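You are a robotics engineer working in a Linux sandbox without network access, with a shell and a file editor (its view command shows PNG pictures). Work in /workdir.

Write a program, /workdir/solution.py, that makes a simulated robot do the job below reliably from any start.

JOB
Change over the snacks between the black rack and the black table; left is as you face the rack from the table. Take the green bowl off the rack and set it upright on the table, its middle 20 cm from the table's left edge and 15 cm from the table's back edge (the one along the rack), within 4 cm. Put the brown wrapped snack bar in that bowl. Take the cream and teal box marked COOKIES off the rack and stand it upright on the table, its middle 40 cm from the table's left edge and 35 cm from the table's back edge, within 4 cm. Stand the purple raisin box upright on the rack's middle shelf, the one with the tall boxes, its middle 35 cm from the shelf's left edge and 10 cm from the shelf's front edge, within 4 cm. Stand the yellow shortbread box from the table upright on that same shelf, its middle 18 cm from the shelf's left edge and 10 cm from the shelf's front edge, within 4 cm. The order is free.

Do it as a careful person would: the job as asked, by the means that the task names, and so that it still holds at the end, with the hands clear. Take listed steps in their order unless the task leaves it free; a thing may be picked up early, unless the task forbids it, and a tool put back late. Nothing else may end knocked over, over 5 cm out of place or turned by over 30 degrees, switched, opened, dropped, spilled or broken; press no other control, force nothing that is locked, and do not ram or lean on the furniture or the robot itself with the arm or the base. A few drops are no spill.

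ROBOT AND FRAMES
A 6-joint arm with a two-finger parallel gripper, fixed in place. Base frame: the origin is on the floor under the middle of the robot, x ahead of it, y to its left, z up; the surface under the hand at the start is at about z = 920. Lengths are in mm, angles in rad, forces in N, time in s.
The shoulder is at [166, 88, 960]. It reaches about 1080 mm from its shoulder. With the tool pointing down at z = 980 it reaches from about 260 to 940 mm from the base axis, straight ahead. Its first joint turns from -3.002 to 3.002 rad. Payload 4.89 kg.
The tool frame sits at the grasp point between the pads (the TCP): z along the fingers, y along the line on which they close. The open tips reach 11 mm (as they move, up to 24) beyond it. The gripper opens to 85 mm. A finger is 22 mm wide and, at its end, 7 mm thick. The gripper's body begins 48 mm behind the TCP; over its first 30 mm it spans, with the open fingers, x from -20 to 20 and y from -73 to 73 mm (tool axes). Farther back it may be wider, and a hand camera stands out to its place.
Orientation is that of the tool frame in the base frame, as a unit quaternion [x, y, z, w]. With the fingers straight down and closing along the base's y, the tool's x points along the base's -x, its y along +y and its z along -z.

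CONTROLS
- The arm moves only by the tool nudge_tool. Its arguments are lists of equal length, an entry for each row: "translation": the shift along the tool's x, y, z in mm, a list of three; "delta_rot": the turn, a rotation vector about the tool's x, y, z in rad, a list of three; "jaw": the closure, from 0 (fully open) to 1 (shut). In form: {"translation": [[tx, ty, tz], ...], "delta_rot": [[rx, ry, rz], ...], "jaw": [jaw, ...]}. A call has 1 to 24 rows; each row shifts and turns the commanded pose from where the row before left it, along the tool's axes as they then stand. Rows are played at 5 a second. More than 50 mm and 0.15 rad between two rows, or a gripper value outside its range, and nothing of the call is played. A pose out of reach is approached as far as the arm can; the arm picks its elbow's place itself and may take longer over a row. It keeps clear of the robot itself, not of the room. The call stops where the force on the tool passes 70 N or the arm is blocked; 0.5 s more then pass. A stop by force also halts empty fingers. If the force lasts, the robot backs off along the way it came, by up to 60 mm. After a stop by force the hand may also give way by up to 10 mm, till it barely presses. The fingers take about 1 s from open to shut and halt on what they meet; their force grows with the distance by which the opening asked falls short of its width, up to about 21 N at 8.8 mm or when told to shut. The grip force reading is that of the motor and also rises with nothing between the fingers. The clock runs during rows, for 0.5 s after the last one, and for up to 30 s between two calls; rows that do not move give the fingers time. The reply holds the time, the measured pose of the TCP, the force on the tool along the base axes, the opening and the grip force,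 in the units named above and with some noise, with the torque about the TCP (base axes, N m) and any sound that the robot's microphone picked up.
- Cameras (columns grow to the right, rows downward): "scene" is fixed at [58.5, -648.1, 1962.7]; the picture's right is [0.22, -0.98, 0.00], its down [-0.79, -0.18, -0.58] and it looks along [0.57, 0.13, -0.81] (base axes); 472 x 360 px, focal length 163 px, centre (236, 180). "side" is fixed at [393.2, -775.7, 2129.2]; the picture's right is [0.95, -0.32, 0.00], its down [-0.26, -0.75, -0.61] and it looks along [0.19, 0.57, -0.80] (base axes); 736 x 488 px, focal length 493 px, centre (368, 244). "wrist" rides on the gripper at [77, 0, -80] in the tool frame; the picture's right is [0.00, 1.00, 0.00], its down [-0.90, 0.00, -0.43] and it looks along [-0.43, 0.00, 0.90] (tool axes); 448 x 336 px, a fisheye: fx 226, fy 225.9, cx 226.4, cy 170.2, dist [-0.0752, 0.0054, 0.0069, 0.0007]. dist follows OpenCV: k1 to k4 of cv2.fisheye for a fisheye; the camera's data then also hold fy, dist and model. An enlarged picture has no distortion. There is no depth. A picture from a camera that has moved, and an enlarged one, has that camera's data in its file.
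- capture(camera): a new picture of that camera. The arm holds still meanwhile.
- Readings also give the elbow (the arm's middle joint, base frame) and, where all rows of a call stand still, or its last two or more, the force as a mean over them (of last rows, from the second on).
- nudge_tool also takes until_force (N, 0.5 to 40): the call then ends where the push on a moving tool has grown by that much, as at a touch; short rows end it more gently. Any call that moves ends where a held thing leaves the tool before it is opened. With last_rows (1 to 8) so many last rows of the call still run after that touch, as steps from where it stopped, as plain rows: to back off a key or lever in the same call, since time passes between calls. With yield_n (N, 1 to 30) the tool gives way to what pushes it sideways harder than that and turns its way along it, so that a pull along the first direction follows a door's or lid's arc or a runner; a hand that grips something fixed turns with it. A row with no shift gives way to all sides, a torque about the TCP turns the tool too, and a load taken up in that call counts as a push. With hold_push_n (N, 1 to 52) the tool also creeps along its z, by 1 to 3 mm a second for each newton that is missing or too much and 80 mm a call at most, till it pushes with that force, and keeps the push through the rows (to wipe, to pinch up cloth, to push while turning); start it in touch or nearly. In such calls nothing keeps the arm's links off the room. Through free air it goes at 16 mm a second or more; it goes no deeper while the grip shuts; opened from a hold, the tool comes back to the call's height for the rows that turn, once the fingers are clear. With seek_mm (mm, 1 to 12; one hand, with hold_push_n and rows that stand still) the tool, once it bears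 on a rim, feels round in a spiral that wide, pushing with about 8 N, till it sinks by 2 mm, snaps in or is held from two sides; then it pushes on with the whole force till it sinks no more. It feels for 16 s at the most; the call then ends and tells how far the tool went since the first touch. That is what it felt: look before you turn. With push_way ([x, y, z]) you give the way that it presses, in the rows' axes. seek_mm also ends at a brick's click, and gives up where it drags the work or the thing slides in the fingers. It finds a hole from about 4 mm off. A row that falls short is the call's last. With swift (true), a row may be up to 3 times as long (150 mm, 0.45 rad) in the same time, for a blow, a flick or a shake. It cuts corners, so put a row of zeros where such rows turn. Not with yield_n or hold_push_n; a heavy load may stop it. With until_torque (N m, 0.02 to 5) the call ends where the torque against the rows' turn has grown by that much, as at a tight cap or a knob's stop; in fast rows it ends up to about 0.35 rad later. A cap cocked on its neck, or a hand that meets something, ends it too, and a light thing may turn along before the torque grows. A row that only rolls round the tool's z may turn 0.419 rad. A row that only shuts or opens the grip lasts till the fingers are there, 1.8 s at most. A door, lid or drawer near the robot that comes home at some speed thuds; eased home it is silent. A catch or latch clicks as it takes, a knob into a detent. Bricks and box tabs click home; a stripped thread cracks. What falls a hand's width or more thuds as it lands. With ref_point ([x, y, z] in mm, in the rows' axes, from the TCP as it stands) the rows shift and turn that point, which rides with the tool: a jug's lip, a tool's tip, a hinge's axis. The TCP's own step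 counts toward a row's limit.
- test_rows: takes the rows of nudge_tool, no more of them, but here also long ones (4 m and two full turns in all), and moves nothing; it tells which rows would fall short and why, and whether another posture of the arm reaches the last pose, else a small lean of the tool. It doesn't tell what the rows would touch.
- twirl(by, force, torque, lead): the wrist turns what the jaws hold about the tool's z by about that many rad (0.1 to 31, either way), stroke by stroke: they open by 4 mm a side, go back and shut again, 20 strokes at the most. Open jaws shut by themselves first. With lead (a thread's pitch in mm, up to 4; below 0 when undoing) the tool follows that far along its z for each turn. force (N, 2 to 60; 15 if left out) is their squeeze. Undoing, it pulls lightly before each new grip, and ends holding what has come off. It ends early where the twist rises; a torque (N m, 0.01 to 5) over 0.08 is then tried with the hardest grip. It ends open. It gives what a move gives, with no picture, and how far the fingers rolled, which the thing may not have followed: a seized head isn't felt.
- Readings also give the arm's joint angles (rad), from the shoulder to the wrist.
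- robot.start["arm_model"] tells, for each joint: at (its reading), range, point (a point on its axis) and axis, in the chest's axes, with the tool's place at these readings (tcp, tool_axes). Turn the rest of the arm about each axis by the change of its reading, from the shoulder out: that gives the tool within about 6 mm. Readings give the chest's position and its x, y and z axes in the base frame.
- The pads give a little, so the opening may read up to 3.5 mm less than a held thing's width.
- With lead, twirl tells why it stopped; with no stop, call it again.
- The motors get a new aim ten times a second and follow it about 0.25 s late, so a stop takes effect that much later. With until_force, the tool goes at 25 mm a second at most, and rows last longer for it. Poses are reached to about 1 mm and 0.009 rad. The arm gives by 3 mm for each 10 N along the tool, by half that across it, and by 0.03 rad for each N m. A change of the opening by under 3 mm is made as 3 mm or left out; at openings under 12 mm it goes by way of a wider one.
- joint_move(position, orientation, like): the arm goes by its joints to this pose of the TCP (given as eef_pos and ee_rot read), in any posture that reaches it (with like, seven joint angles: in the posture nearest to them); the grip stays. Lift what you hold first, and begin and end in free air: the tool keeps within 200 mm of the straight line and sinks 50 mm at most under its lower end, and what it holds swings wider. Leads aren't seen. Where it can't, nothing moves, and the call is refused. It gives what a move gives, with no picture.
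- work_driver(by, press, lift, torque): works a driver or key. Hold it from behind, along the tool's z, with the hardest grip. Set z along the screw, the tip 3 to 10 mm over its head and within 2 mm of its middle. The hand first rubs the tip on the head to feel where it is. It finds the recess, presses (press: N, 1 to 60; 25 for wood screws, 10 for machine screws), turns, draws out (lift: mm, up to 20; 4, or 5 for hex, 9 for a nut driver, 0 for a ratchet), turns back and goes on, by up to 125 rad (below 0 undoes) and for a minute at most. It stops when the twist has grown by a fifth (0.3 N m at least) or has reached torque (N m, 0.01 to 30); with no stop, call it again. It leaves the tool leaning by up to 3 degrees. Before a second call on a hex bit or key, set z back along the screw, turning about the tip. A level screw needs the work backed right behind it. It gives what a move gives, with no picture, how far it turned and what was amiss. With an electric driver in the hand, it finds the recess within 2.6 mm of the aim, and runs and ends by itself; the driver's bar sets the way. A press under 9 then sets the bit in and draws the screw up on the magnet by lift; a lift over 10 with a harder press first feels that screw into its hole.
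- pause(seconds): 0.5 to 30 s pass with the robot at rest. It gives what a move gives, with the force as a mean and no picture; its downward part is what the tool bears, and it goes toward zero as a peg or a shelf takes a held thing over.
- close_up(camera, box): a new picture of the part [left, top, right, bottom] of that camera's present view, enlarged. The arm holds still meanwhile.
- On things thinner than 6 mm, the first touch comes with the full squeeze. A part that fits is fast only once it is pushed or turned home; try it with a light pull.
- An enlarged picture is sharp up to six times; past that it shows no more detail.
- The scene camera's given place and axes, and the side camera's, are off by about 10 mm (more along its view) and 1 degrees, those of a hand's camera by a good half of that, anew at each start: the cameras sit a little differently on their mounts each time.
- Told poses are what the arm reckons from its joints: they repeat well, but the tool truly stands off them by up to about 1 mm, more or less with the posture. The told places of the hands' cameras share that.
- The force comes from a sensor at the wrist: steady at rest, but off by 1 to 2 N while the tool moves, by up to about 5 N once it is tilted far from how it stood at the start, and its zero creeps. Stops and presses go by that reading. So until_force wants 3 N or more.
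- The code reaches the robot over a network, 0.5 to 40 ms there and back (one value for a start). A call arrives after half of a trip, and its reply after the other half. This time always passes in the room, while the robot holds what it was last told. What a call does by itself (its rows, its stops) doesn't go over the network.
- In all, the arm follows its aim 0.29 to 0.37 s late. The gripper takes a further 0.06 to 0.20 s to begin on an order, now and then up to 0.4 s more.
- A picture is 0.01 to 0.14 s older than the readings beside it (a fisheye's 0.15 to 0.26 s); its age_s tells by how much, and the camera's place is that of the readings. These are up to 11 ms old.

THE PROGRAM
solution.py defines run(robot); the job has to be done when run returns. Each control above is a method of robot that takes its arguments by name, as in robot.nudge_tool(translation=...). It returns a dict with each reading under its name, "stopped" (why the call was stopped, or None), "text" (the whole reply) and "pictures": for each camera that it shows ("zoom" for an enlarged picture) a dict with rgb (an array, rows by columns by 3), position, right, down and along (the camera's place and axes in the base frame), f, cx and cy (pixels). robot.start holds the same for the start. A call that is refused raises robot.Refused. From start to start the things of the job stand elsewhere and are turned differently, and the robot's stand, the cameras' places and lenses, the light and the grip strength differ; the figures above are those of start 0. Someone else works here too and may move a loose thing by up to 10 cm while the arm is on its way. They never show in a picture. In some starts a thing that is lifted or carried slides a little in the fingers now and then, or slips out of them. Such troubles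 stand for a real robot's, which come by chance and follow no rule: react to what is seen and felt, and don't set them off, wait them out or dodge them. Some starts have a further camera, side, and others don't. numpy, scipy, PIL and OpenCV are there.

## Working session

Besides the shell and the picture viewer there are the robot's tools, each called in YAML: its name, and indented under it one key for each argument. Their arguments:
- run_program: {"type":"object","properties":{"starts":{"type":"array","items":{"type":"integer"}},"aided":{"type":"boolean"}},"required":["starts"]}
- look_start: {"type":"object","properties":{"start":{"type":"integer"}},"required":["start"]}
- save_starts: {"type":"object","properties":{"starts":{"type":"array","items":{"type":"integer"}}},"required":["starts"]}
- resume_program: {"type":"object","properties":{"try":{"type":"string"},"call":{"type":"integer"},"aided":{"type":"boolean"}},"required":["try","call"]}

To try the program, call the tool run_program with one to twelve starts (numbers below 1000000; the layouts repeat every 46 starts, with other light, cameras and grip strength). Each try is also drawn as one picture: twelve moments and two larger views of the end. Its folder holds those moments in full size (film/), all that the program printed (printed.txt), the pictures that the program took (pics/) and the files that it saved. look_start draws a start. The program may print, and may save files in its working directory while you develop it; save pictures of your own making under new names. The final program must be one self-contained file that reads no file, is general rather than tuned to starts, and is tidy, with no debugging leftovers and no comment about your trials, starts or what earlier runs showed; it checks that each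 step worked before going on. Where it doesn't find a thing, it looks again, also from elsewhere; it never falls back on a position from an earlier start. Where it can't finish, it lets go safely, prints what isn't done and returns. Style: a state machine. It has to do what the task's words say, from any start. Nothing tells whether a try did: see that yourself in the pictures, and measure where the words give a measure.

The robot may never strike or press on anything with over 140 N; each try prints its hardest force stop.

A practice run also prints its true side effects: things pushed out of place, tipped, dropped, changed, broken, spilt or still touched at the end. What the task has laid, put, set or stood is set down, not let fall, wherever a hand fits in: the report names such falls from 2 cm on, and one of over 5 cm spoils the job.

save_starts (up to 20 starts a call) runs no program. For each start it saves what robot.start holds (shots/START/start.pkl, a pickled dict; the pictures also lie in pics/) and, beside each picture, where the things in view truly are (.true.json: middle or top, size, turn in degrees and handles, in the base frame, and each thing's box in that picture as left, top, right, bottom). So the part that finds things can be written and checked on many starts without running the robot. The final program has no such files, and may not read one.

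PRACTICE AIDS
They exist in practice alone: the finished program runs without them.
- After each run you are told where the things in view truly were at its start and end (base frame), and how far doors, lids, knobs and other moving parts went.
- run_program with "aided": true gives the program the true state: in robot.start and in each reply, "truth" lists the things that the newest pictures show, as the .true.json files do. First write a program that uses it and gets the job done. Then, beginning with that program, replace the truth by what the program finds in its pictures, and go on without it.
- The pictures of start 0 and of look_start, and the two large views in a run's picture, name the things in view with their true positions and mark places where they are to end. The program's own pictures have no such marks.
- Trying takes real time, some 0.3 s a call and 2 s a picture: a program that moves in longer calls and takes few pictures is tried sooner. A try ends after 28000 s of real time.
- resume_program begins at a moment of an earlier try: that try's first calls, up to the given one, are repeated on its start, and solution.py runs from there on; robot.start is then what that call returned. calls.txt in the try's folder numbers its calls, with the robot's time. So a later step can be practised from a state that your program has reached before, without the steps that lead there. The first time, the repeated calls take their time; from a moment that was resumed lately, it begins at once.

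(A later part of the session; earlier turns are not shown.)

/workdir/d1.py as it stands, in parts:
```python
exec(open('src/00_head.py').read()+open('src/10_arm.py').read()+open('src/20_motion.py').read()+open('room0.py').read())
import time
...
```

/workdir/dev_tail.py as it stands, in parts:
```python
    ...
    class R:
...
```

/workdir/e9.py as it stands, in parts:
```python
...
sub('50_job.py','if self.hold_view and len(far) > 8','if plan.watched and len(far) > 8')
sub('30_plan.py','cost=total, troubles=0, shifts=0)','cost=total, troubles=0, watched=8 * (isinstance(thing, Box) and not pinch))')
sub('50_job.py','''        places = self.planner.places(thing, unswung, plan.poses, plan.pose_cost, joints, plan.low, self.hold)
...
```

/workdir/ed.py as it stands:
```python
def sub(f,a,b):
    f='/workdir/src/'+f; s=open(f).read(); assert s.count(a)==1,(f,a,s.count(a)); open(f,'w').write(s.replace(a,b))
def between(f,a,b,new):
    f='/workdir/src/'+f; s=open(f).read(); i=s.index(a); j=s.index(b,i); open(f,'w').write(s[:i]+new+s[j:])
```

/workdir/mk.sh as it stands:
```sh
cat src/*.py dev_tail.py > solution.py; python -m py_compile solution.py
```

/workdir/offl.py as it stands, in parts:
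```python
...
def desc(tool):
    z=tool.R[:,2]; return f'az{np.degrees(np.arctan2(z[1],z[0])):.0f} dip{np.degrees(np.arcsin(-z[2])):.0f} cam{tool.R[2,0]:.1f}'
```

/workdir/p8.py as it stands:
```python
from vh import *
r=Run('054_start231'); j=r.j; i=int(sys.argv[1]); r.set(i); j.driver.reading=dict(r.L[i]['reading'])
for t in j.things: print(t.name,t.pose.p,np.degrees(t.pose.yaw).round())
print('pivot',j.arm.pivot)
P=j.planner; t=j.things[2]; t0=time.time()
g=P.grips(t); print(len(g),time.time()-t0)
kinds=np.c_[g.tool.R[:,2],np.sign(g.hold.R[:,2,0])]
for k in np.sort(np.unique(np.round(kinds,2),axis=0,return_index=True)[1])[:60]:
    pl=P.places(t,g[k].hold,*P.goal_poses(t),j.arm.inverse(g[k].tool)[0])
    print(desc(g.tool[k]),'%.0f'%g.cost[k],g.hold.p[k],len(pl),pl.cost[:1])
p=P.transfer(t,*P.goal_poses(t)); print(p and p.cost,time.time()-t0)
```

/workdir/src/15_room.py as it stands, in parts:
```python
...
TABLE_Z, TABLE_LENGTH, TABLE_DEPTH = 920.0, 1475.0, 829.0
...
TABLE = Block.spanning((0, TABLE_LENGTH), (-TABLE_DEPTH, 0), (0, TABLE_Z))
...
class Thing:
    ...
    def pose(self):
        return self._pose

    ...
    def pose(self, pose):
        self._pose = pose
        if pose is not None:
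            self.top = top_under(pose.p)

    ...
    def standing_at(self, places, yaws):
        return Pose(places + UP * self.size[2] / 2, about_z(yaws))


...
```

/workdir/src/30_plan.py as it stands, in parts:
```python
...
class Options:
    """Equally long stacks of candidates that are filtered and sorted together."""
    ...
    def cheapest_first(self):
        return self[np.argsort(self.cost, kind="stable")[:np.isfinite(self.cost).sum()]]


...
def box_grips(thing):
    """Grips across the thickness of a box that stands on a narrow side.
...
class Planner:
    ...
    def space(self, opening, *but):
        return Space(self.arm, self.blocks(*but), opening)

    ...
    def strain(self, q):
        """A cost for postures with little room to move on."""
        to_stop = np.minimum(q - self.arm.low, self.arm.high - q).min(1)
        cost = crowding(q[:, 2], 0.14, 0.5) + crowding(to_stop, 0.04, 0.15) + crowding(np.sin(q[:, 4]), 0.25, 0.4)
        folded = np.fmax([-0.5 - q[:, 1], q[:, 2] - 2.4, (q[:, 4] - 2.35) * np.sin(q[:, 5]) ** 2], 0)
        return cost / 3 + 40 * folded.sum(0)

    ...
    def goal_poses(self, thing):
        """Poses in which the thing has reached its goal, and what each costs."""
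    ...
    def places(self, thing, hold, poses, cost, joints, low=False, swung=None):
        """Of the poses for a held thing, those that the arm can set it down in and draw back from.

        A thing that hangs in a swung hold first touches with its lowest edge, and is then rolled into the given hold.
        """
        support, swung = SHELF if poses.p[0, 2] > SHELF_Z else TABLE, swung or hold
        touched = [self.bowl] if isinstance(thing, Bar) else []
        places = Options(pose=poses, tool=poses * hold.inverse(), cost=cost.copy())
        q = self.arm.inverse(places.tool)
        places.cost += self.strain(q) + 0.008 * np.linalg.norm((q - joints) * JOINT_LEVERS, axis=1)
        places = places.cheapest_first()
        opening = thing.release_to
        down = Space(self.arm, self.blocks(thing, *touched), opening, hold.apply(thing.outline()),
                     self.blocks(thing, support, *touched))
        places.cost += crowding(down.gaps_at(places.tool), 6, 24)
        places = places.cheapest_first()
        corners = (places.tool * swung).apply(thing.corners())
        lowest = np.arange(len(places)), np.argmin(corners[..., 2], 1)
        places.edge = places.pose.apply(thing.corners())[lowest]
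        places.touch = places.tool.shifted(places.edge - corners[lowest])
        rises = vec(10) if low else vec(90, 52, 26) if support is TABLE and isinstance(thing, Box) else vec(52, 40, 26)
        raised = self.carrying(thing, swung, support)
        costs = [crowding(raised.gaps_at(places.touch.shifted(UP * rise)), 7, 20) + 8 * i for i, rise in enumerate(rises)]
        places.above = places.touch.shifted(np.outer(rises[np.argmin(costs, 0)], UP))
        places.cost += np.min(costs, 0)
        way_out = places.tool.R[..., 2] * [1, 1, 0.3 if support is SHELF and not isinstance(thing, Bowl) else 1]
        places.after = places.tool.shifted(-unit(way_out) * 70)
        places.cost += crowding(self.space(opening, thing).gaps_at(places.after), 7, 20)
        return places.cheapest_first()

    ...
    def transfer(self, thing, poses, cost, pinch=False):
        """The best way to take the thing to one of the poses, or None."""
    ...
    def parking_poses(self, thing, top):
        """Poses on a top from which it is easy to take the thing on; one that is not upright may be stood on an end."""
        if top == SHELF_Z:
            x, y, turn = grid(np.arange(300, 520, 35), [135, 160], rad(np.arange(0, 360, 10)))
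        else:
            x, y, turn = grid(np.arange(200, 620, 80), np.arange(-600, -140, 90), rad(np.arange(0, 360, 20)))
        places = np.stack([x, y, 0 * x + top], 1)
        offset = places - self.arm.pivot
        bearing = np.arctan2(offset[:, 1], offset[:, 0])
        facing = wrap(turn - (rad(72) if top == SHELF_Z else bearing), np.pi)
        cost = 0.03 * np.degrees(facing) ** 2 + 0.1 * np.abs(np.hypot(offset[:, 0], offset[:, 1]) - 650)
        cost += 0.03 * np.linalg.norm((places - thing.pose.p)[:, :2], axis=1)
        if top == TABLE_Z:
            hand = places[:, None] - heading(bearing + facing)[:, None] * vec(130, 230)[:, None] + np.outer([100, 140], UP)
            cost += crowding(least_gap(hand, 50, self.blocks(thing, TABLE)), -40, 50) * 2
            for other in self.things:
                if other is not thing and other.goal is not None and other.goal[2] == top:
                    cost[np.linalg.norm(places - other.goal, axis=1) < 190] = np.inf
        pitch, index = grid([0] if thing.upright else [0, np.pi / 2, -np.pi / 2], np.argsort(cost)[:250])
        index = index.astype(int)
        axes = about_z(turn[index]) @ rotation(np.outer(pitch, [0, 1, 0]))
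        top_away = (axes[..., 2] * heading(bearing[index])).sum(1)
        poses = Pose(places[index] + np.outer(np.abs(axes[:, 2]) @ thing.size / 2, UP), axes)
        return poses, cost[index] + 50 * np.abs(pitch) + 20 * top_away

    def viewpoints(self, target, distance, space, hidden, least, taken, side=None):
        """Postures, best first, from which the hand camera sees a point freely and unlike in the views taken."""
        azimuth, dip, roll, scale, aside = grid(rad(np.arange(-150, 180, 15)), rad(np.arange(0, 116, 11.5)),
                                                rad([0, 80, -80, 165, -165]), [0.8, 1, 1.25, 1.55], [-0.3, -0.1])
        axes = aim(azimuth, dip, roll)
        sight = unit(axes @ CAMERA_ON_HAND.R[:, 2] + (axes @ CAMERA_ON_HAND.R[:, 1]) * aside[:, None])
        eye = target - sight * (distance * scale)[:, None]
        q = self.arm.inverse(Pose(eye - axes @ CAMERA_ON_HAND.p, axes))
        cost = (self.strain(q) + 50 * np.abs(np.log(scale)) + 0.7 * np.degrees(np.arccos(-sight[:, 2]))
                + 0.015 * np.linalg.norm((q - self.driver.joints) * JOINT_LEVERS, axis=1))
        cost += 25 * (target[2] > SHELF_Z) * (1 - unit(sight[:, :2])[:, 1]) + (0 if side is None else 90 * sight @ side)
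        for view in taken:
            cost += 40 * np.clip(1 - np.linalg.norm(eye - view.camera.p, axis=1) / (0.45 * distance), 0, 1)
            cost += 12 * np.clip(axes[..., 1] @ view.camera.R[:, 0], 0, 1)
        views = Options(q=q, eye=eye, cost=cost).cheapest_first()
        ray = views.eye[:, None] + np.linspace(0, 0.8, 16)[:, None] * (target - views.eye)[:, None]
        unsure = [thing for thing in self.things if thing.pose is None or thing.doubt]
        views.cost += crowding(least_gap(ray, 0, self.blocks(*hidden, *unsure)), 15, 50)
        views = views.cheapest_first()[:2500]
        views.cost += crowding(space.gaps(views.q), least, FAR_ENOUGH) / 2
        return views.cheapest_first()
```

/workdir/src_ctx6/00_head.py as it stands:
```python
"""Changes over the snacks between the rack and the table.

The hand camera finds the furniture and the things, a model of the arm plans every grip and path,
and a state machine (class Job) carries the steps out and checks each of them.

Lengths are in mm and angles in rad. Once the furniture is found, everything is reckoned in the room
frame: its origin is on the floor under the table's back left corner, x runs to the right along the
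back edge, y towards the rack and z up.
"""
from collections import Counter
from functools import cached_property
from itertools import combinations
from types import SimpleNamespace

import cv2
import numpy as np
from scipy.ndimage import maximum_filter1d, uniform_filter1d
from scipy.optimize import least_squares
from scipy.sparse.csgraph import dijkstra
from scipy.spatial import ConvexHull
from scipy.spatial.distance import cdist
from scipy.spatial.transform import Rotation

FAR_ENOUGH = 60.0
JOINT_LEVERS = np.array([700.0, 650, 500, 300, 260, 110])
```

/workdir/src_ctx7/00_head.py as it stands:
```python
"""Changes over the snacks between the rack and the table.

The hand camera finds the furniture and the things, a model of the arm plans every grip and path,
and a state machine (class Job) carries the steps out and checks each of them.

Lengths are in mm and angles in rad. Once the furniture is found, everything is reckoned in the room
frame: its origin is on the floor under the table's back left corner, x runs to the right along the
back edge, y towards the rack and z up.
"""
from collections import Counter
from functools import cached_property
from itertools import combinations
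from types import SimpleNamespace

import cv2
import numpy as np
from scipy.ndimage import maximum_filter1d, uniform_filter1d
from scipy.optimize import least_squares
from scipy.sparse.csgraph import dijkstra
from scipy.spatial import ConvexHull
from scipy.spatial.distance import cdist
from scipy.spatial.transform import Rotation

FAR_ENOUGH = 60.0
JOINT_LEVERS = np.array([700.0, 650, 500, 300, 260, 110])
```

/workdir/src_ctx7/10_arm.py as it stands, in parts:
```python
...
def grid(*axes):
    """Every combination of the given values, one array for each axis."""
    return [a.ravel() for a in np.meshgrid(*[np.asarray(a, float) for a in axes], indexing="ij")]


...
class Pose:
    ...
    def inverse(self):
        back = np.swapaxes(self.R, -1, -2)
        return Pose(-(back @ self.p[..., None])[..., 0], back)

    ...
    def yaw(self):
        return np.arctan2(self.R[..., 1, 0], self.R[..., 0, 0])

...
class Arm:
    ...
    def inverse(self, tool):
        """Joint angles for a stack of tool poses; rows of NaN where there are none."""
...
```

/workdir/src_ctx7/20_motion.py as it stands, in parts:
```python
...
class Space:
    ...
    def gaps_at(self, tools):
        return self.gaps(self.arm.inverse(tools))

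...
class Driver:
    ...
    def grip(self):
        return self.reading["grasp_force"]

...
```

View /workdir/v/a.png

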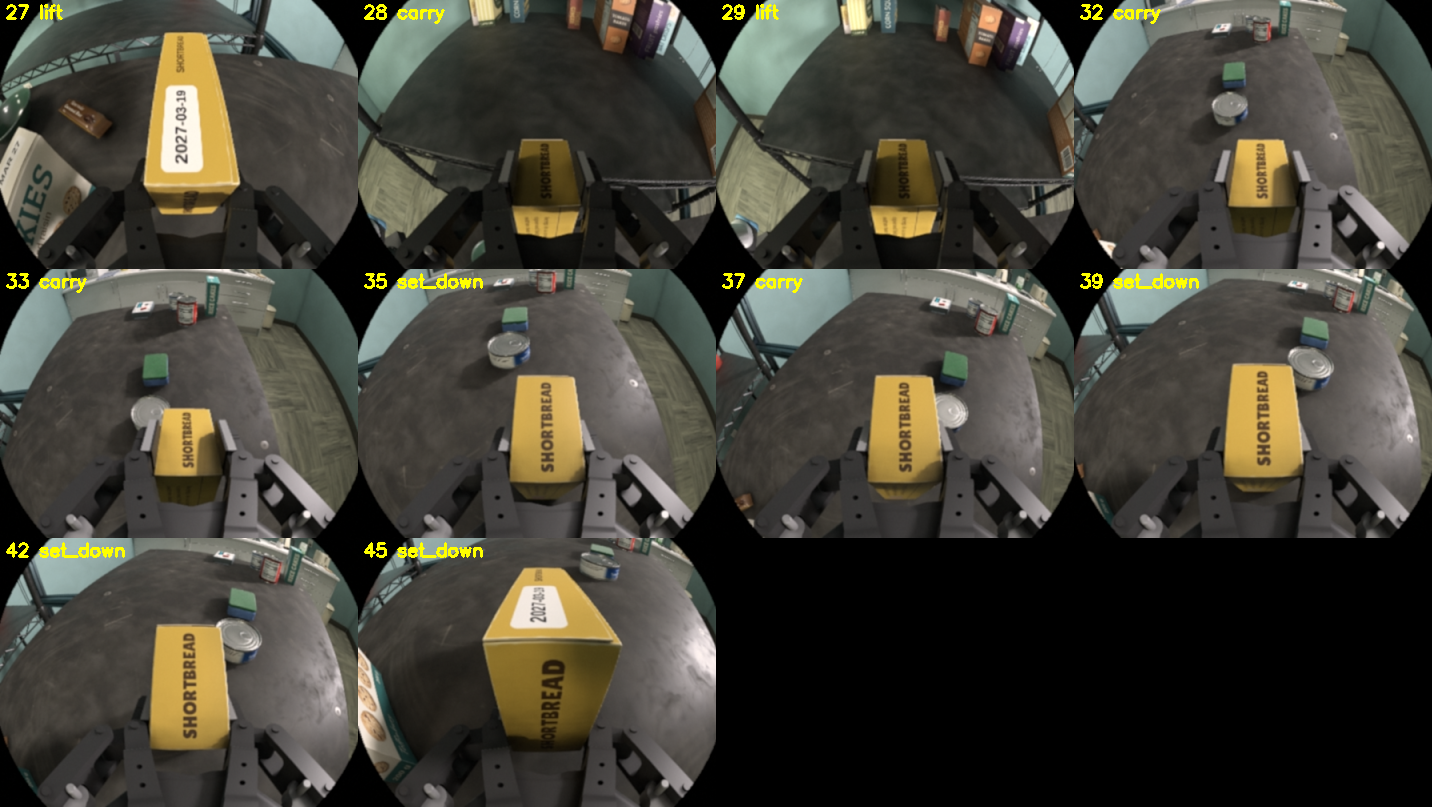

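```bash
cd /workdir; cat > e10.py <<'E'
from ed import *
sub('30_plan.py','''        places = Options(pose=poses, tool=poses * hold.inverse(), cost=cost.copy())
''','''        places = Options(pose=poses, tool=poses * hold.inverse(), cost=cost.copy(), index=np.arange(len(cost)))
''')
between('30_plan.py','        if top == TABLE_Z:\n            hand =','            for other in self.things:','''        if top == TABLE_Z:
''')
sub('30_plan.py','''        pitch, index = grid([0] if thing.upright''','''        if isinstance(thing, Box) and top != thing.goal[2]:
            cost += np.minimum(self.onward_cost(thing, thing.standing_at(places, turn), cost), 150)
        pitch, index = grid([0] if thing.upright''')
sub('30_plan.py','''    def viewpoints(''','''    def onward_cost(self, box, poses, cost):
        """What it would cost to take a box on to its goal from each of the upright poses whose cost is finite."""
        model, best, joints = copy(box), np.full(len(cost), np.inf), self.driver.joints
        model.pose = box.standing_at(box.goal, 0)
        grips = box_grips(model).cheapest_first()
        for i in np.unique(np.round(grips.hold.R[:, :, 0], 2), axis=0, return_index=True)[1]:
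            goals = self.places(box, grips.hold[i], *self.goal_poses(box), joints)
            if len(goals):
                here = self.places(box, grips.hold[i], poses, np.where(cost < np.inf, grips.cost[i], np.inf), joints)
                best[here.index] = np.minimum(best[here.index], here.cost + goals.cost[0])
        return best - min(best.min(), 150)

    def viewpoints(''')
sub('00_head.py','from functools','from copy import copy\nfrom functools')
E
python e10.py; cat >> p8.py <<'E'
t0=time.time(); poses,cost=P.parking_poses(t,TABLE_Z); print(time.time()-t0)
for k in range(12): print(poses.p[k],np.degrees(poses.yaw[k]).round(),cost[k])
p=P.transfer(t,poses,cost); print(p.place.pose.p,np.degrees(p.place.pose.yaw),p.cost)
t.pose=p.place.pose; p=P.transfer(t,*P.goal_poses(t)); print(p and p.cost,time.time()-t0)
E
python p8.py 57
```

```text
green bowl [ 195.4  -149.42  944.5 ] 110.0
cookie box [ 400.42 -350.39  982.  ] 110.0
shortbread box [ 520.  -510.   957.5] 0.0
raisin box [ 246.5  -286.83  987.5 ] 33.0
snack bar [ 195.4  -149.42  956.5 ] 30.0
pivot [-227.33 -440.43  960.  ]
30 0.21515750885009766
az180 dip75 cam-0.3 16 [ 4.53  0.   16.9 ] 0 []
az180 dip75 cam0.3 18 [-4.53  0.   16.9 ] 0 []
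None 0.49209117889404297
2.550600290298462
[ 280.  -510.   957.5] 160.0 26.50168537550672
[ 280.  -510.   957.5] -20.0 26.501685375507012
[ 360.  -600.   957.5] 0.0 40.55077559986343
[ 360.  -600.   957.5] 180.0 40.5507755998635
[ 280.  -600.   957.5] 180.0 40.93669141151823
[ 280.  -600.   957.5] 0.0 40.93669141151826
[ 360.  -600.   957.5] 160.0 42.96391035156464
[ 360.  -600.   957.5] -20.0 42.963910351565126
[ 440.  -150.   957.5] 20.0 44.81334875169126
[ 440.  -150.   957.5] -160.0 44.813348751691294
[ 600.  -240.   957.5] 20.0 48.29022284885707
[ 600.  -240.   957.5] -160.0 48.29022284885717
[ 440.  -150.   957.5] 19.999999999999996 65.41054415188594
118.21072760402431 3.755105972290039
```

```bash
cd /workdir; cat >> p8.py <<'E'
g=p.grip; print(desc(g.tool),g.cost,p.place.cost, g.hold.p)
print('gap at',P.space(85,t,TABLE).gaps_at(g.tool),P.space(85).gaps_at(g.before),P.strain(j.arm.inverse(g.tool)))
for k in range(12):
    t.pose=poses[k]; p=P.transfer(t,*P.goal_poses(t)); print(poses.p[k],np.degrees(poses.yaw[k]).round(),cost[k].round(),p and (round(p.cost),round(p.grip.cost),desc(p.grip.tool)))
E
python p8.py 57 | tail -15
```

```text
118.21072760402431 3.6299424171447754
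az28 dip50 cam0.6 57.35060158161073 60.86012602241358 [-16.39   0.    19.53]
gap at [8.28] [27.63] [0.]
[ 280.  -510.   957.5] 160.0 27.0 (31, 24, 'az160 dip30 cam0.9')
[ 280.  -510.   957.5] -20.0 27.0 (31, 24, 'az160 dip30 cam0.9')
[ 360.  -600.   957.5] 0.0 41.0 (52, 35, 'az180 dip55 cam-0.6')
[ 360.  -600.   957.5] 180.0 41.0 (52, 35, 'az180 dip55 cam-0.6')
[ 280.  -600.   957.5] 180.0 41.0 (42, 34, 'az-164 dip30 cam0.9')
[ 280.  -600.   957.5] 0.0 41.0 (42, 34, 'az-164 dip30 cam0.9')
[ 360.  -600.   957.5] 160.0 43.0 (63, 46, 'az176 dip55 cam-0.6')
[ 360.  -600.   957.5] -20.0 43.0 (63, 46, 'az176 dip55 cam-0.6')
[ 440.  -150.   957.5] 20.0 45.0 (118, 57, 'az28 dip50 cam0.6')
[ 440.  -150.   957.5] -160.0 45.0 (118, 57, 'az28 dip50 cam0.6')
[ 600.  -240.   957.5] 20.0 48.0 (50, 36, 'az20 dip55 cam0.6')
[ 600.  -240.   957.5] -160.0 48.0 (50, 36, 'az20 dip55 cam0.6')
```

```bash
cd /workdir; cat > e11.py <<'E'
from ed import *
sub('30_plan.py','''        cost += 0.03 * np.linalg.norm((places - thing.pose.p)[:, :2], axis=1)
''','''        way = np.linalg.norm((places - thing.pose.p)[:, :2], axis=1)
        cost += 0.03 * way + 80 * (thing.upright and top == TABLE_Z) * (way < 30)
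''')
E
python e11.py; export OMP_NUM_THREADS=1 OPENBLAS_NUM_THREADS=1
python p6.py 'range(0,46,2)' > p6a.txt & python p6.py 'range(1,46,2)' > p6b.txt; wait; sort -n p6a.txt p6b.txt | cut -c1-260
```

```text
0: [gre 14 d62] [coo 36 sk8 d27 D50] [sho 33 sk8 d30 h52 D40] [rai 12 d21 h52 D50] [sna 6 d90] 9s
1: [gre 43 d42] [cooPINCH 71 sk-38 d20 h10 D79] [coo 33 d12 D50] [sho 33 sk8 d30 h52 D40] [sna 6 d90] [raiPARK 47 d70 D30] [rai 20 d30 h40 D40] 15s
2: [gre 20 d62] [coo 36 d27 D50] [rai 10 d15 h52 D50] [sna 6 d90] [shoPARK 43 d65 D20] [sho 40 d50 h52 D20] 10s
3: [gre 20 d62] [coo 31 d15 D50] [sho 31 d30 h52 D40] [rai 10 d15 h52 D50] [sna 6 d90] 4s
4: [gre 38 d45] [cooPINCH 88 sk-48 d12 h10 D62] [coo 33 d15 D50] [sho 49 d55 h40 D20] [rai 23 sk8 d27 h52 D40] [sna 27 sk10 d65] 9s
5: [gre 33 d48] [coo 35 d27 D50] [sho 33 sk-8 d30 h52 D40] [rai 15 d15 h52 D50] [sna 6 d90] 3s
6: [gre 43 d42] [coo 30 d15 D50] [sho 41 sk-16 d27 h52 D40] [rai 14 d27 h52 D40] [sna 6 d90] 3s
7: [gre 20 d62] [coo 30 d15 D50] [sho 43 sk-8 d45 h52 D20] [rai 13 d24 h52 D40] [sna 6 d90] 4s
8: [gre 14 d62] [coo 34 d30 D40] [rai 14 d24 h52 D40] [sna 8 d90] [shoPARK 44 d65 D20] [sho 42 d50 h52 D20] 12s
9: [gre 20 d62] [coo 70 sk24 d27 D50] [sho 42 sk-16 d30 h52 D40] [rai 39 sk24 d30 h52 D50] [sna 33 sk-20 d75] 11s
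10: [gre 43 d42] [STROKE 87 az57 dip18 cam-0.0 h69] [coo 44 sk8 d21 D40] [sho 30 d30 h52 D40] [rai 12 d24 h52 D50] [sna 28 d90] 6s
11: [gre 19 d62] [coo 34 d30 D40] [sho 40 d50 h52 D20] [rai 10 d15 h52 D50] [sna 9 d90] 3s
12: [gre 37 d45] [cooPINCH 59 sk-28 d18 h10 D79] [coo 31 d15 D50] [rai 11 d24 h52 D50] [sna 15 d75] [shoPARK 42 d70 D20] [sho 42 d50 h52 D20] 15s
13: [gre 14 d62] [coo 33 sk-8 d15 D50] [rai 9 d15 h52 D50] [sna 19 d75] [shoPARK 44 d70 D20] [sho 39 d50 h52 D20] 8s
14: [gre 28 d52] [coo 34 d27 D50] [sho 31 d30 h52 D40] [rai 22 sk16 d30 h52 D50] [sna 8 d90] 4s
15: [gre 33 d48] [coo 37 sk-8 d15 D50] [sho 33 sk8 d30 h52 D40] [rai 13 sk-8 d15 h52 D50] [sna 8 d90] 4s
16: [gre 16 d62] [cooPINCH 62 sk-22 d15 h10 D79] [coo 30 d15 D50] [rai 17 sk8 d27 h52 D40] [sna 6 d90] [shoPARK 49 d65 D20] [sho 42 d50 h52 D20] 43s
17: [gre 23 d59] [cooPINCH 77 sk-37 d18 h10 D79] [coo 30 d15 D50] [sho 30 d30 h52 D40] [rai 12 d24 h52 D50] [sna 6 d90] 8s
18: [gre 18 d62] [cooPINCH 96 sk48 d22 h10 D40] [coo 30 d15 D50] [sho 31 d30 h52 D40] [rai 10 d15 h52 D50] [sna 7 d90] 8s
19: [gre 20 d62] [coo 34 d30 D40] [rai 10 d15 h52 D50] [sna 9 d90] [shoPARK 45 d65 D20] [sho 42 d50 h52 D20] 10s
20: [gre 14 d62] [coo 30 d15 D50] [sho 31 d30 h52 D40] [sna 8 d90] [raiPARK 31 d65 D30] [rai 15 d27 h52 D40] 11s
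21: [gre 20 d62] [cooPINCH 61 sk-30 d18 h10 D79] [coo 30 d15 D50] [sho 33 sk8 d30 h52 D40] [rai 22 sk16 d24 h52 D40] [sna 6 d90] 9s
22: [gre 20 d62] [cooPINCH 57 sk-33 d22 h10 D79] [coo 31 d15 D50] [sho 31 d30 h52 D40] [rai 15 sk-8 d24 h52 D40] [sna 21 sk-10 d75] 10s
23: [gre 19 d62] [coo 35 d27 D50] [sho 31 d30 h52 D40] [rai 17 sk-8 d18 h52 D50] [sna 8 d90] 4s
24: [gre 22 d59] [coo 34 d30 D50] [rai 10 d15 h52 D50] [sho 42 d40 h52 D20] [sna 14 d75] 4s
25: [gre 20 d62] [coo 36 d27 D50] [sho 31 d30 h52 D40] [rai 11 d15 h52 D50] [sna 30 sk10 d75] 4s
26: [gre 38 d45] [coo 34 sk8 d15 D50] [sho 31 d30 h52 D40] [rai 13 d27 h52 D40] [sna 6 d90] 5s
27: [gre 44 d42] [STROKE 31 az15 dip25 cam-0.0 h72] [coo 33 d27 D50] [sho 31 d30 h52 D40] [rai 17 sk8 d27 h52 D40] [sna 6 d90] 22s
28: [gre 22 d59] [coo 30 d15 D50] [sho 30 d30 h52 D40] [rai 31 sk-16 d24 h52 D40] [sna 6 d90] 3s
29: [gre 28 d52] [coo 35 d27 D50] [rai 9 d15 h52 D50] [sna 7 d90] [shoPARK 43 d65 D20] [sho 42 d50 h52 D20] 10s
30: [gre 24 d55] [coo 36 sk-8 d15 D50] [sho 31 d30 h52 D40] [rai 10 d15 h52 D50] [sna 7 d90] 4s
31: [gre 20 d62] [coo 32 d15 D50] [sho 39 sk8 d21 h52 D40] [rai 23 sk-8 d24 h52 D50] [sna 6 d90] 4s
32: [gre 20 d62] [coo 37 d27 D50] [sho 31 d30 h52 D40] [rai 11 d24 h52 D50] [sna 7 d90] 8s
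33: [gre 20 d62] [coo 30 d15 D50] [sho 31 d30 h52 D40] [rai 22 d27 h52 D40] [sna 7 d90] 4s
34: [gre 24 d55] [coo 30 d15 D50] [sho 30 d30 h52 D40] [rai 21 sk-8 d15 h52 D50] [sna 6 d90] 3s
35: [gre 31 d52] [coo 53 sk-24 d15 D50] [sho 33 sk-8 d30 h52 D40] [rai 22 sk-16 d27 h52 D50] [sna 14 d75] 7s
36: [gre 22 d59] [cooPINCH 123 sk-55 d12 h10 D79] [coo 31 d15 D50] [sho 31 d30 h52 D40] [rai 10 d15 h52 D50] [sna 55 sk20 d65] 9s
37: [gre 20 d62] [coo 62 sk24 d27 D50] [sho 48 d55 h40 D20] [rai 15 d27 h52 D40] [sna 33 sk10 d65] 12s
38: [gre 33 d48] [coo 30 d15 D50] [sho 31 d30 h52 D40] [rai 10 d15 h52 D50] [sna 15 d75] 4s
39: [gre 20 d62] [cooPINCH 70 sk-35 d15 h10 D79] [coo 31 d15 D50] [sho 30 d30 h52 D40] [rai 11 d24 h52 D40] [sna 7 d90] 8s
40: [gre 20 d62] [coo 34 d30 D40] [sho 33 d21 h52 D40] [rai 48 sk24 d24 h52 D40] [sna 8 d90] 12s
41: [gre 39 d45] [coo 33 d30 D40] [sho 31 d30 h52 D40] [rai 10 d15 h52 D50] [sna 9 d90] 4s
42: [gre 29 d52] [cooPINCH 56 sk-33 d22 h10 D79] [coo 31 d15 D50] [sho 31 d30 h52 D40] [rai 23 sk8 d24 h52 D50] [sna 6 d90] 10s
43: [gre 38 d45] [cooPINCH 64 sk-38 d20 h10 D79] [coo 31 d15 D50] [sho 31 d30 h52 D40] [rai 38 sk24 d24 h52 D40] [sna 8 d90] 9s
44: [gre 28 d52] [coo 33 sk-8 d15 D50] [sho 33 sk-8 d30 h52 D40] [rai 26 sk8 d27 h52 D40] [sna 6 d90] 4s
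45: [gre 43 d42] [coo 30 d15 D50] [sho 31 d30 h52 D40] [rai 48 d30 h40 D30] [sna 7 d90] 4s
```

```bash
cd /workdir; cat p7.py
```

```text
from p6 import *
rng=np.random.default_rng(int(sys.argv[2]))
for i in eval(sys.argv[1]):
  for k in eval(sys.argv[3]):
    j=mkjob(i); st={'done':False}
    def hook(j):
        t=j.thing
        if st['done'] or t is not j.things[k]: return False
        for _ in range(200):
            p=Pose(t.pose.p+heading(rng.uniform(0,7))*rng.uniform(50,100),about_z(rng.uniform(-.25,.25))@t.pose.R)
            pts=p.apply(t.outline())
            if least_gap(pts[None],0,j.planner.blocks(t,TABLE,SHELF))[0]<15: continue
            if (t.on_shelf and pts[:,1].min()<45) or (not t.on_shelf and (pts[:,1].max()>-5 or pts[:,0].min()<5)): continue
            t.pose=p; st['done']=True; st['p']=p; return True
    s=play(j,hook)
    print(f'{i}:',j.things[k].name[:3],j.arm.pivot[:2].round(),st.get('p') and (st['p'].p[:2].round(),round(np.degrees(wrap(st['p'].yaw,np.pi)))),s,flush=True)
```

```bash
cd /workdir; sh mk.sh; export OMP_NUM_THREADS=1 OPENBLAS_NUM_THREADS=1
nohup python p7.py 'range(46)' 11 '[2,3,1,0,4]' > p7a.txt 2>&1 &
```

```text
(no output)
```

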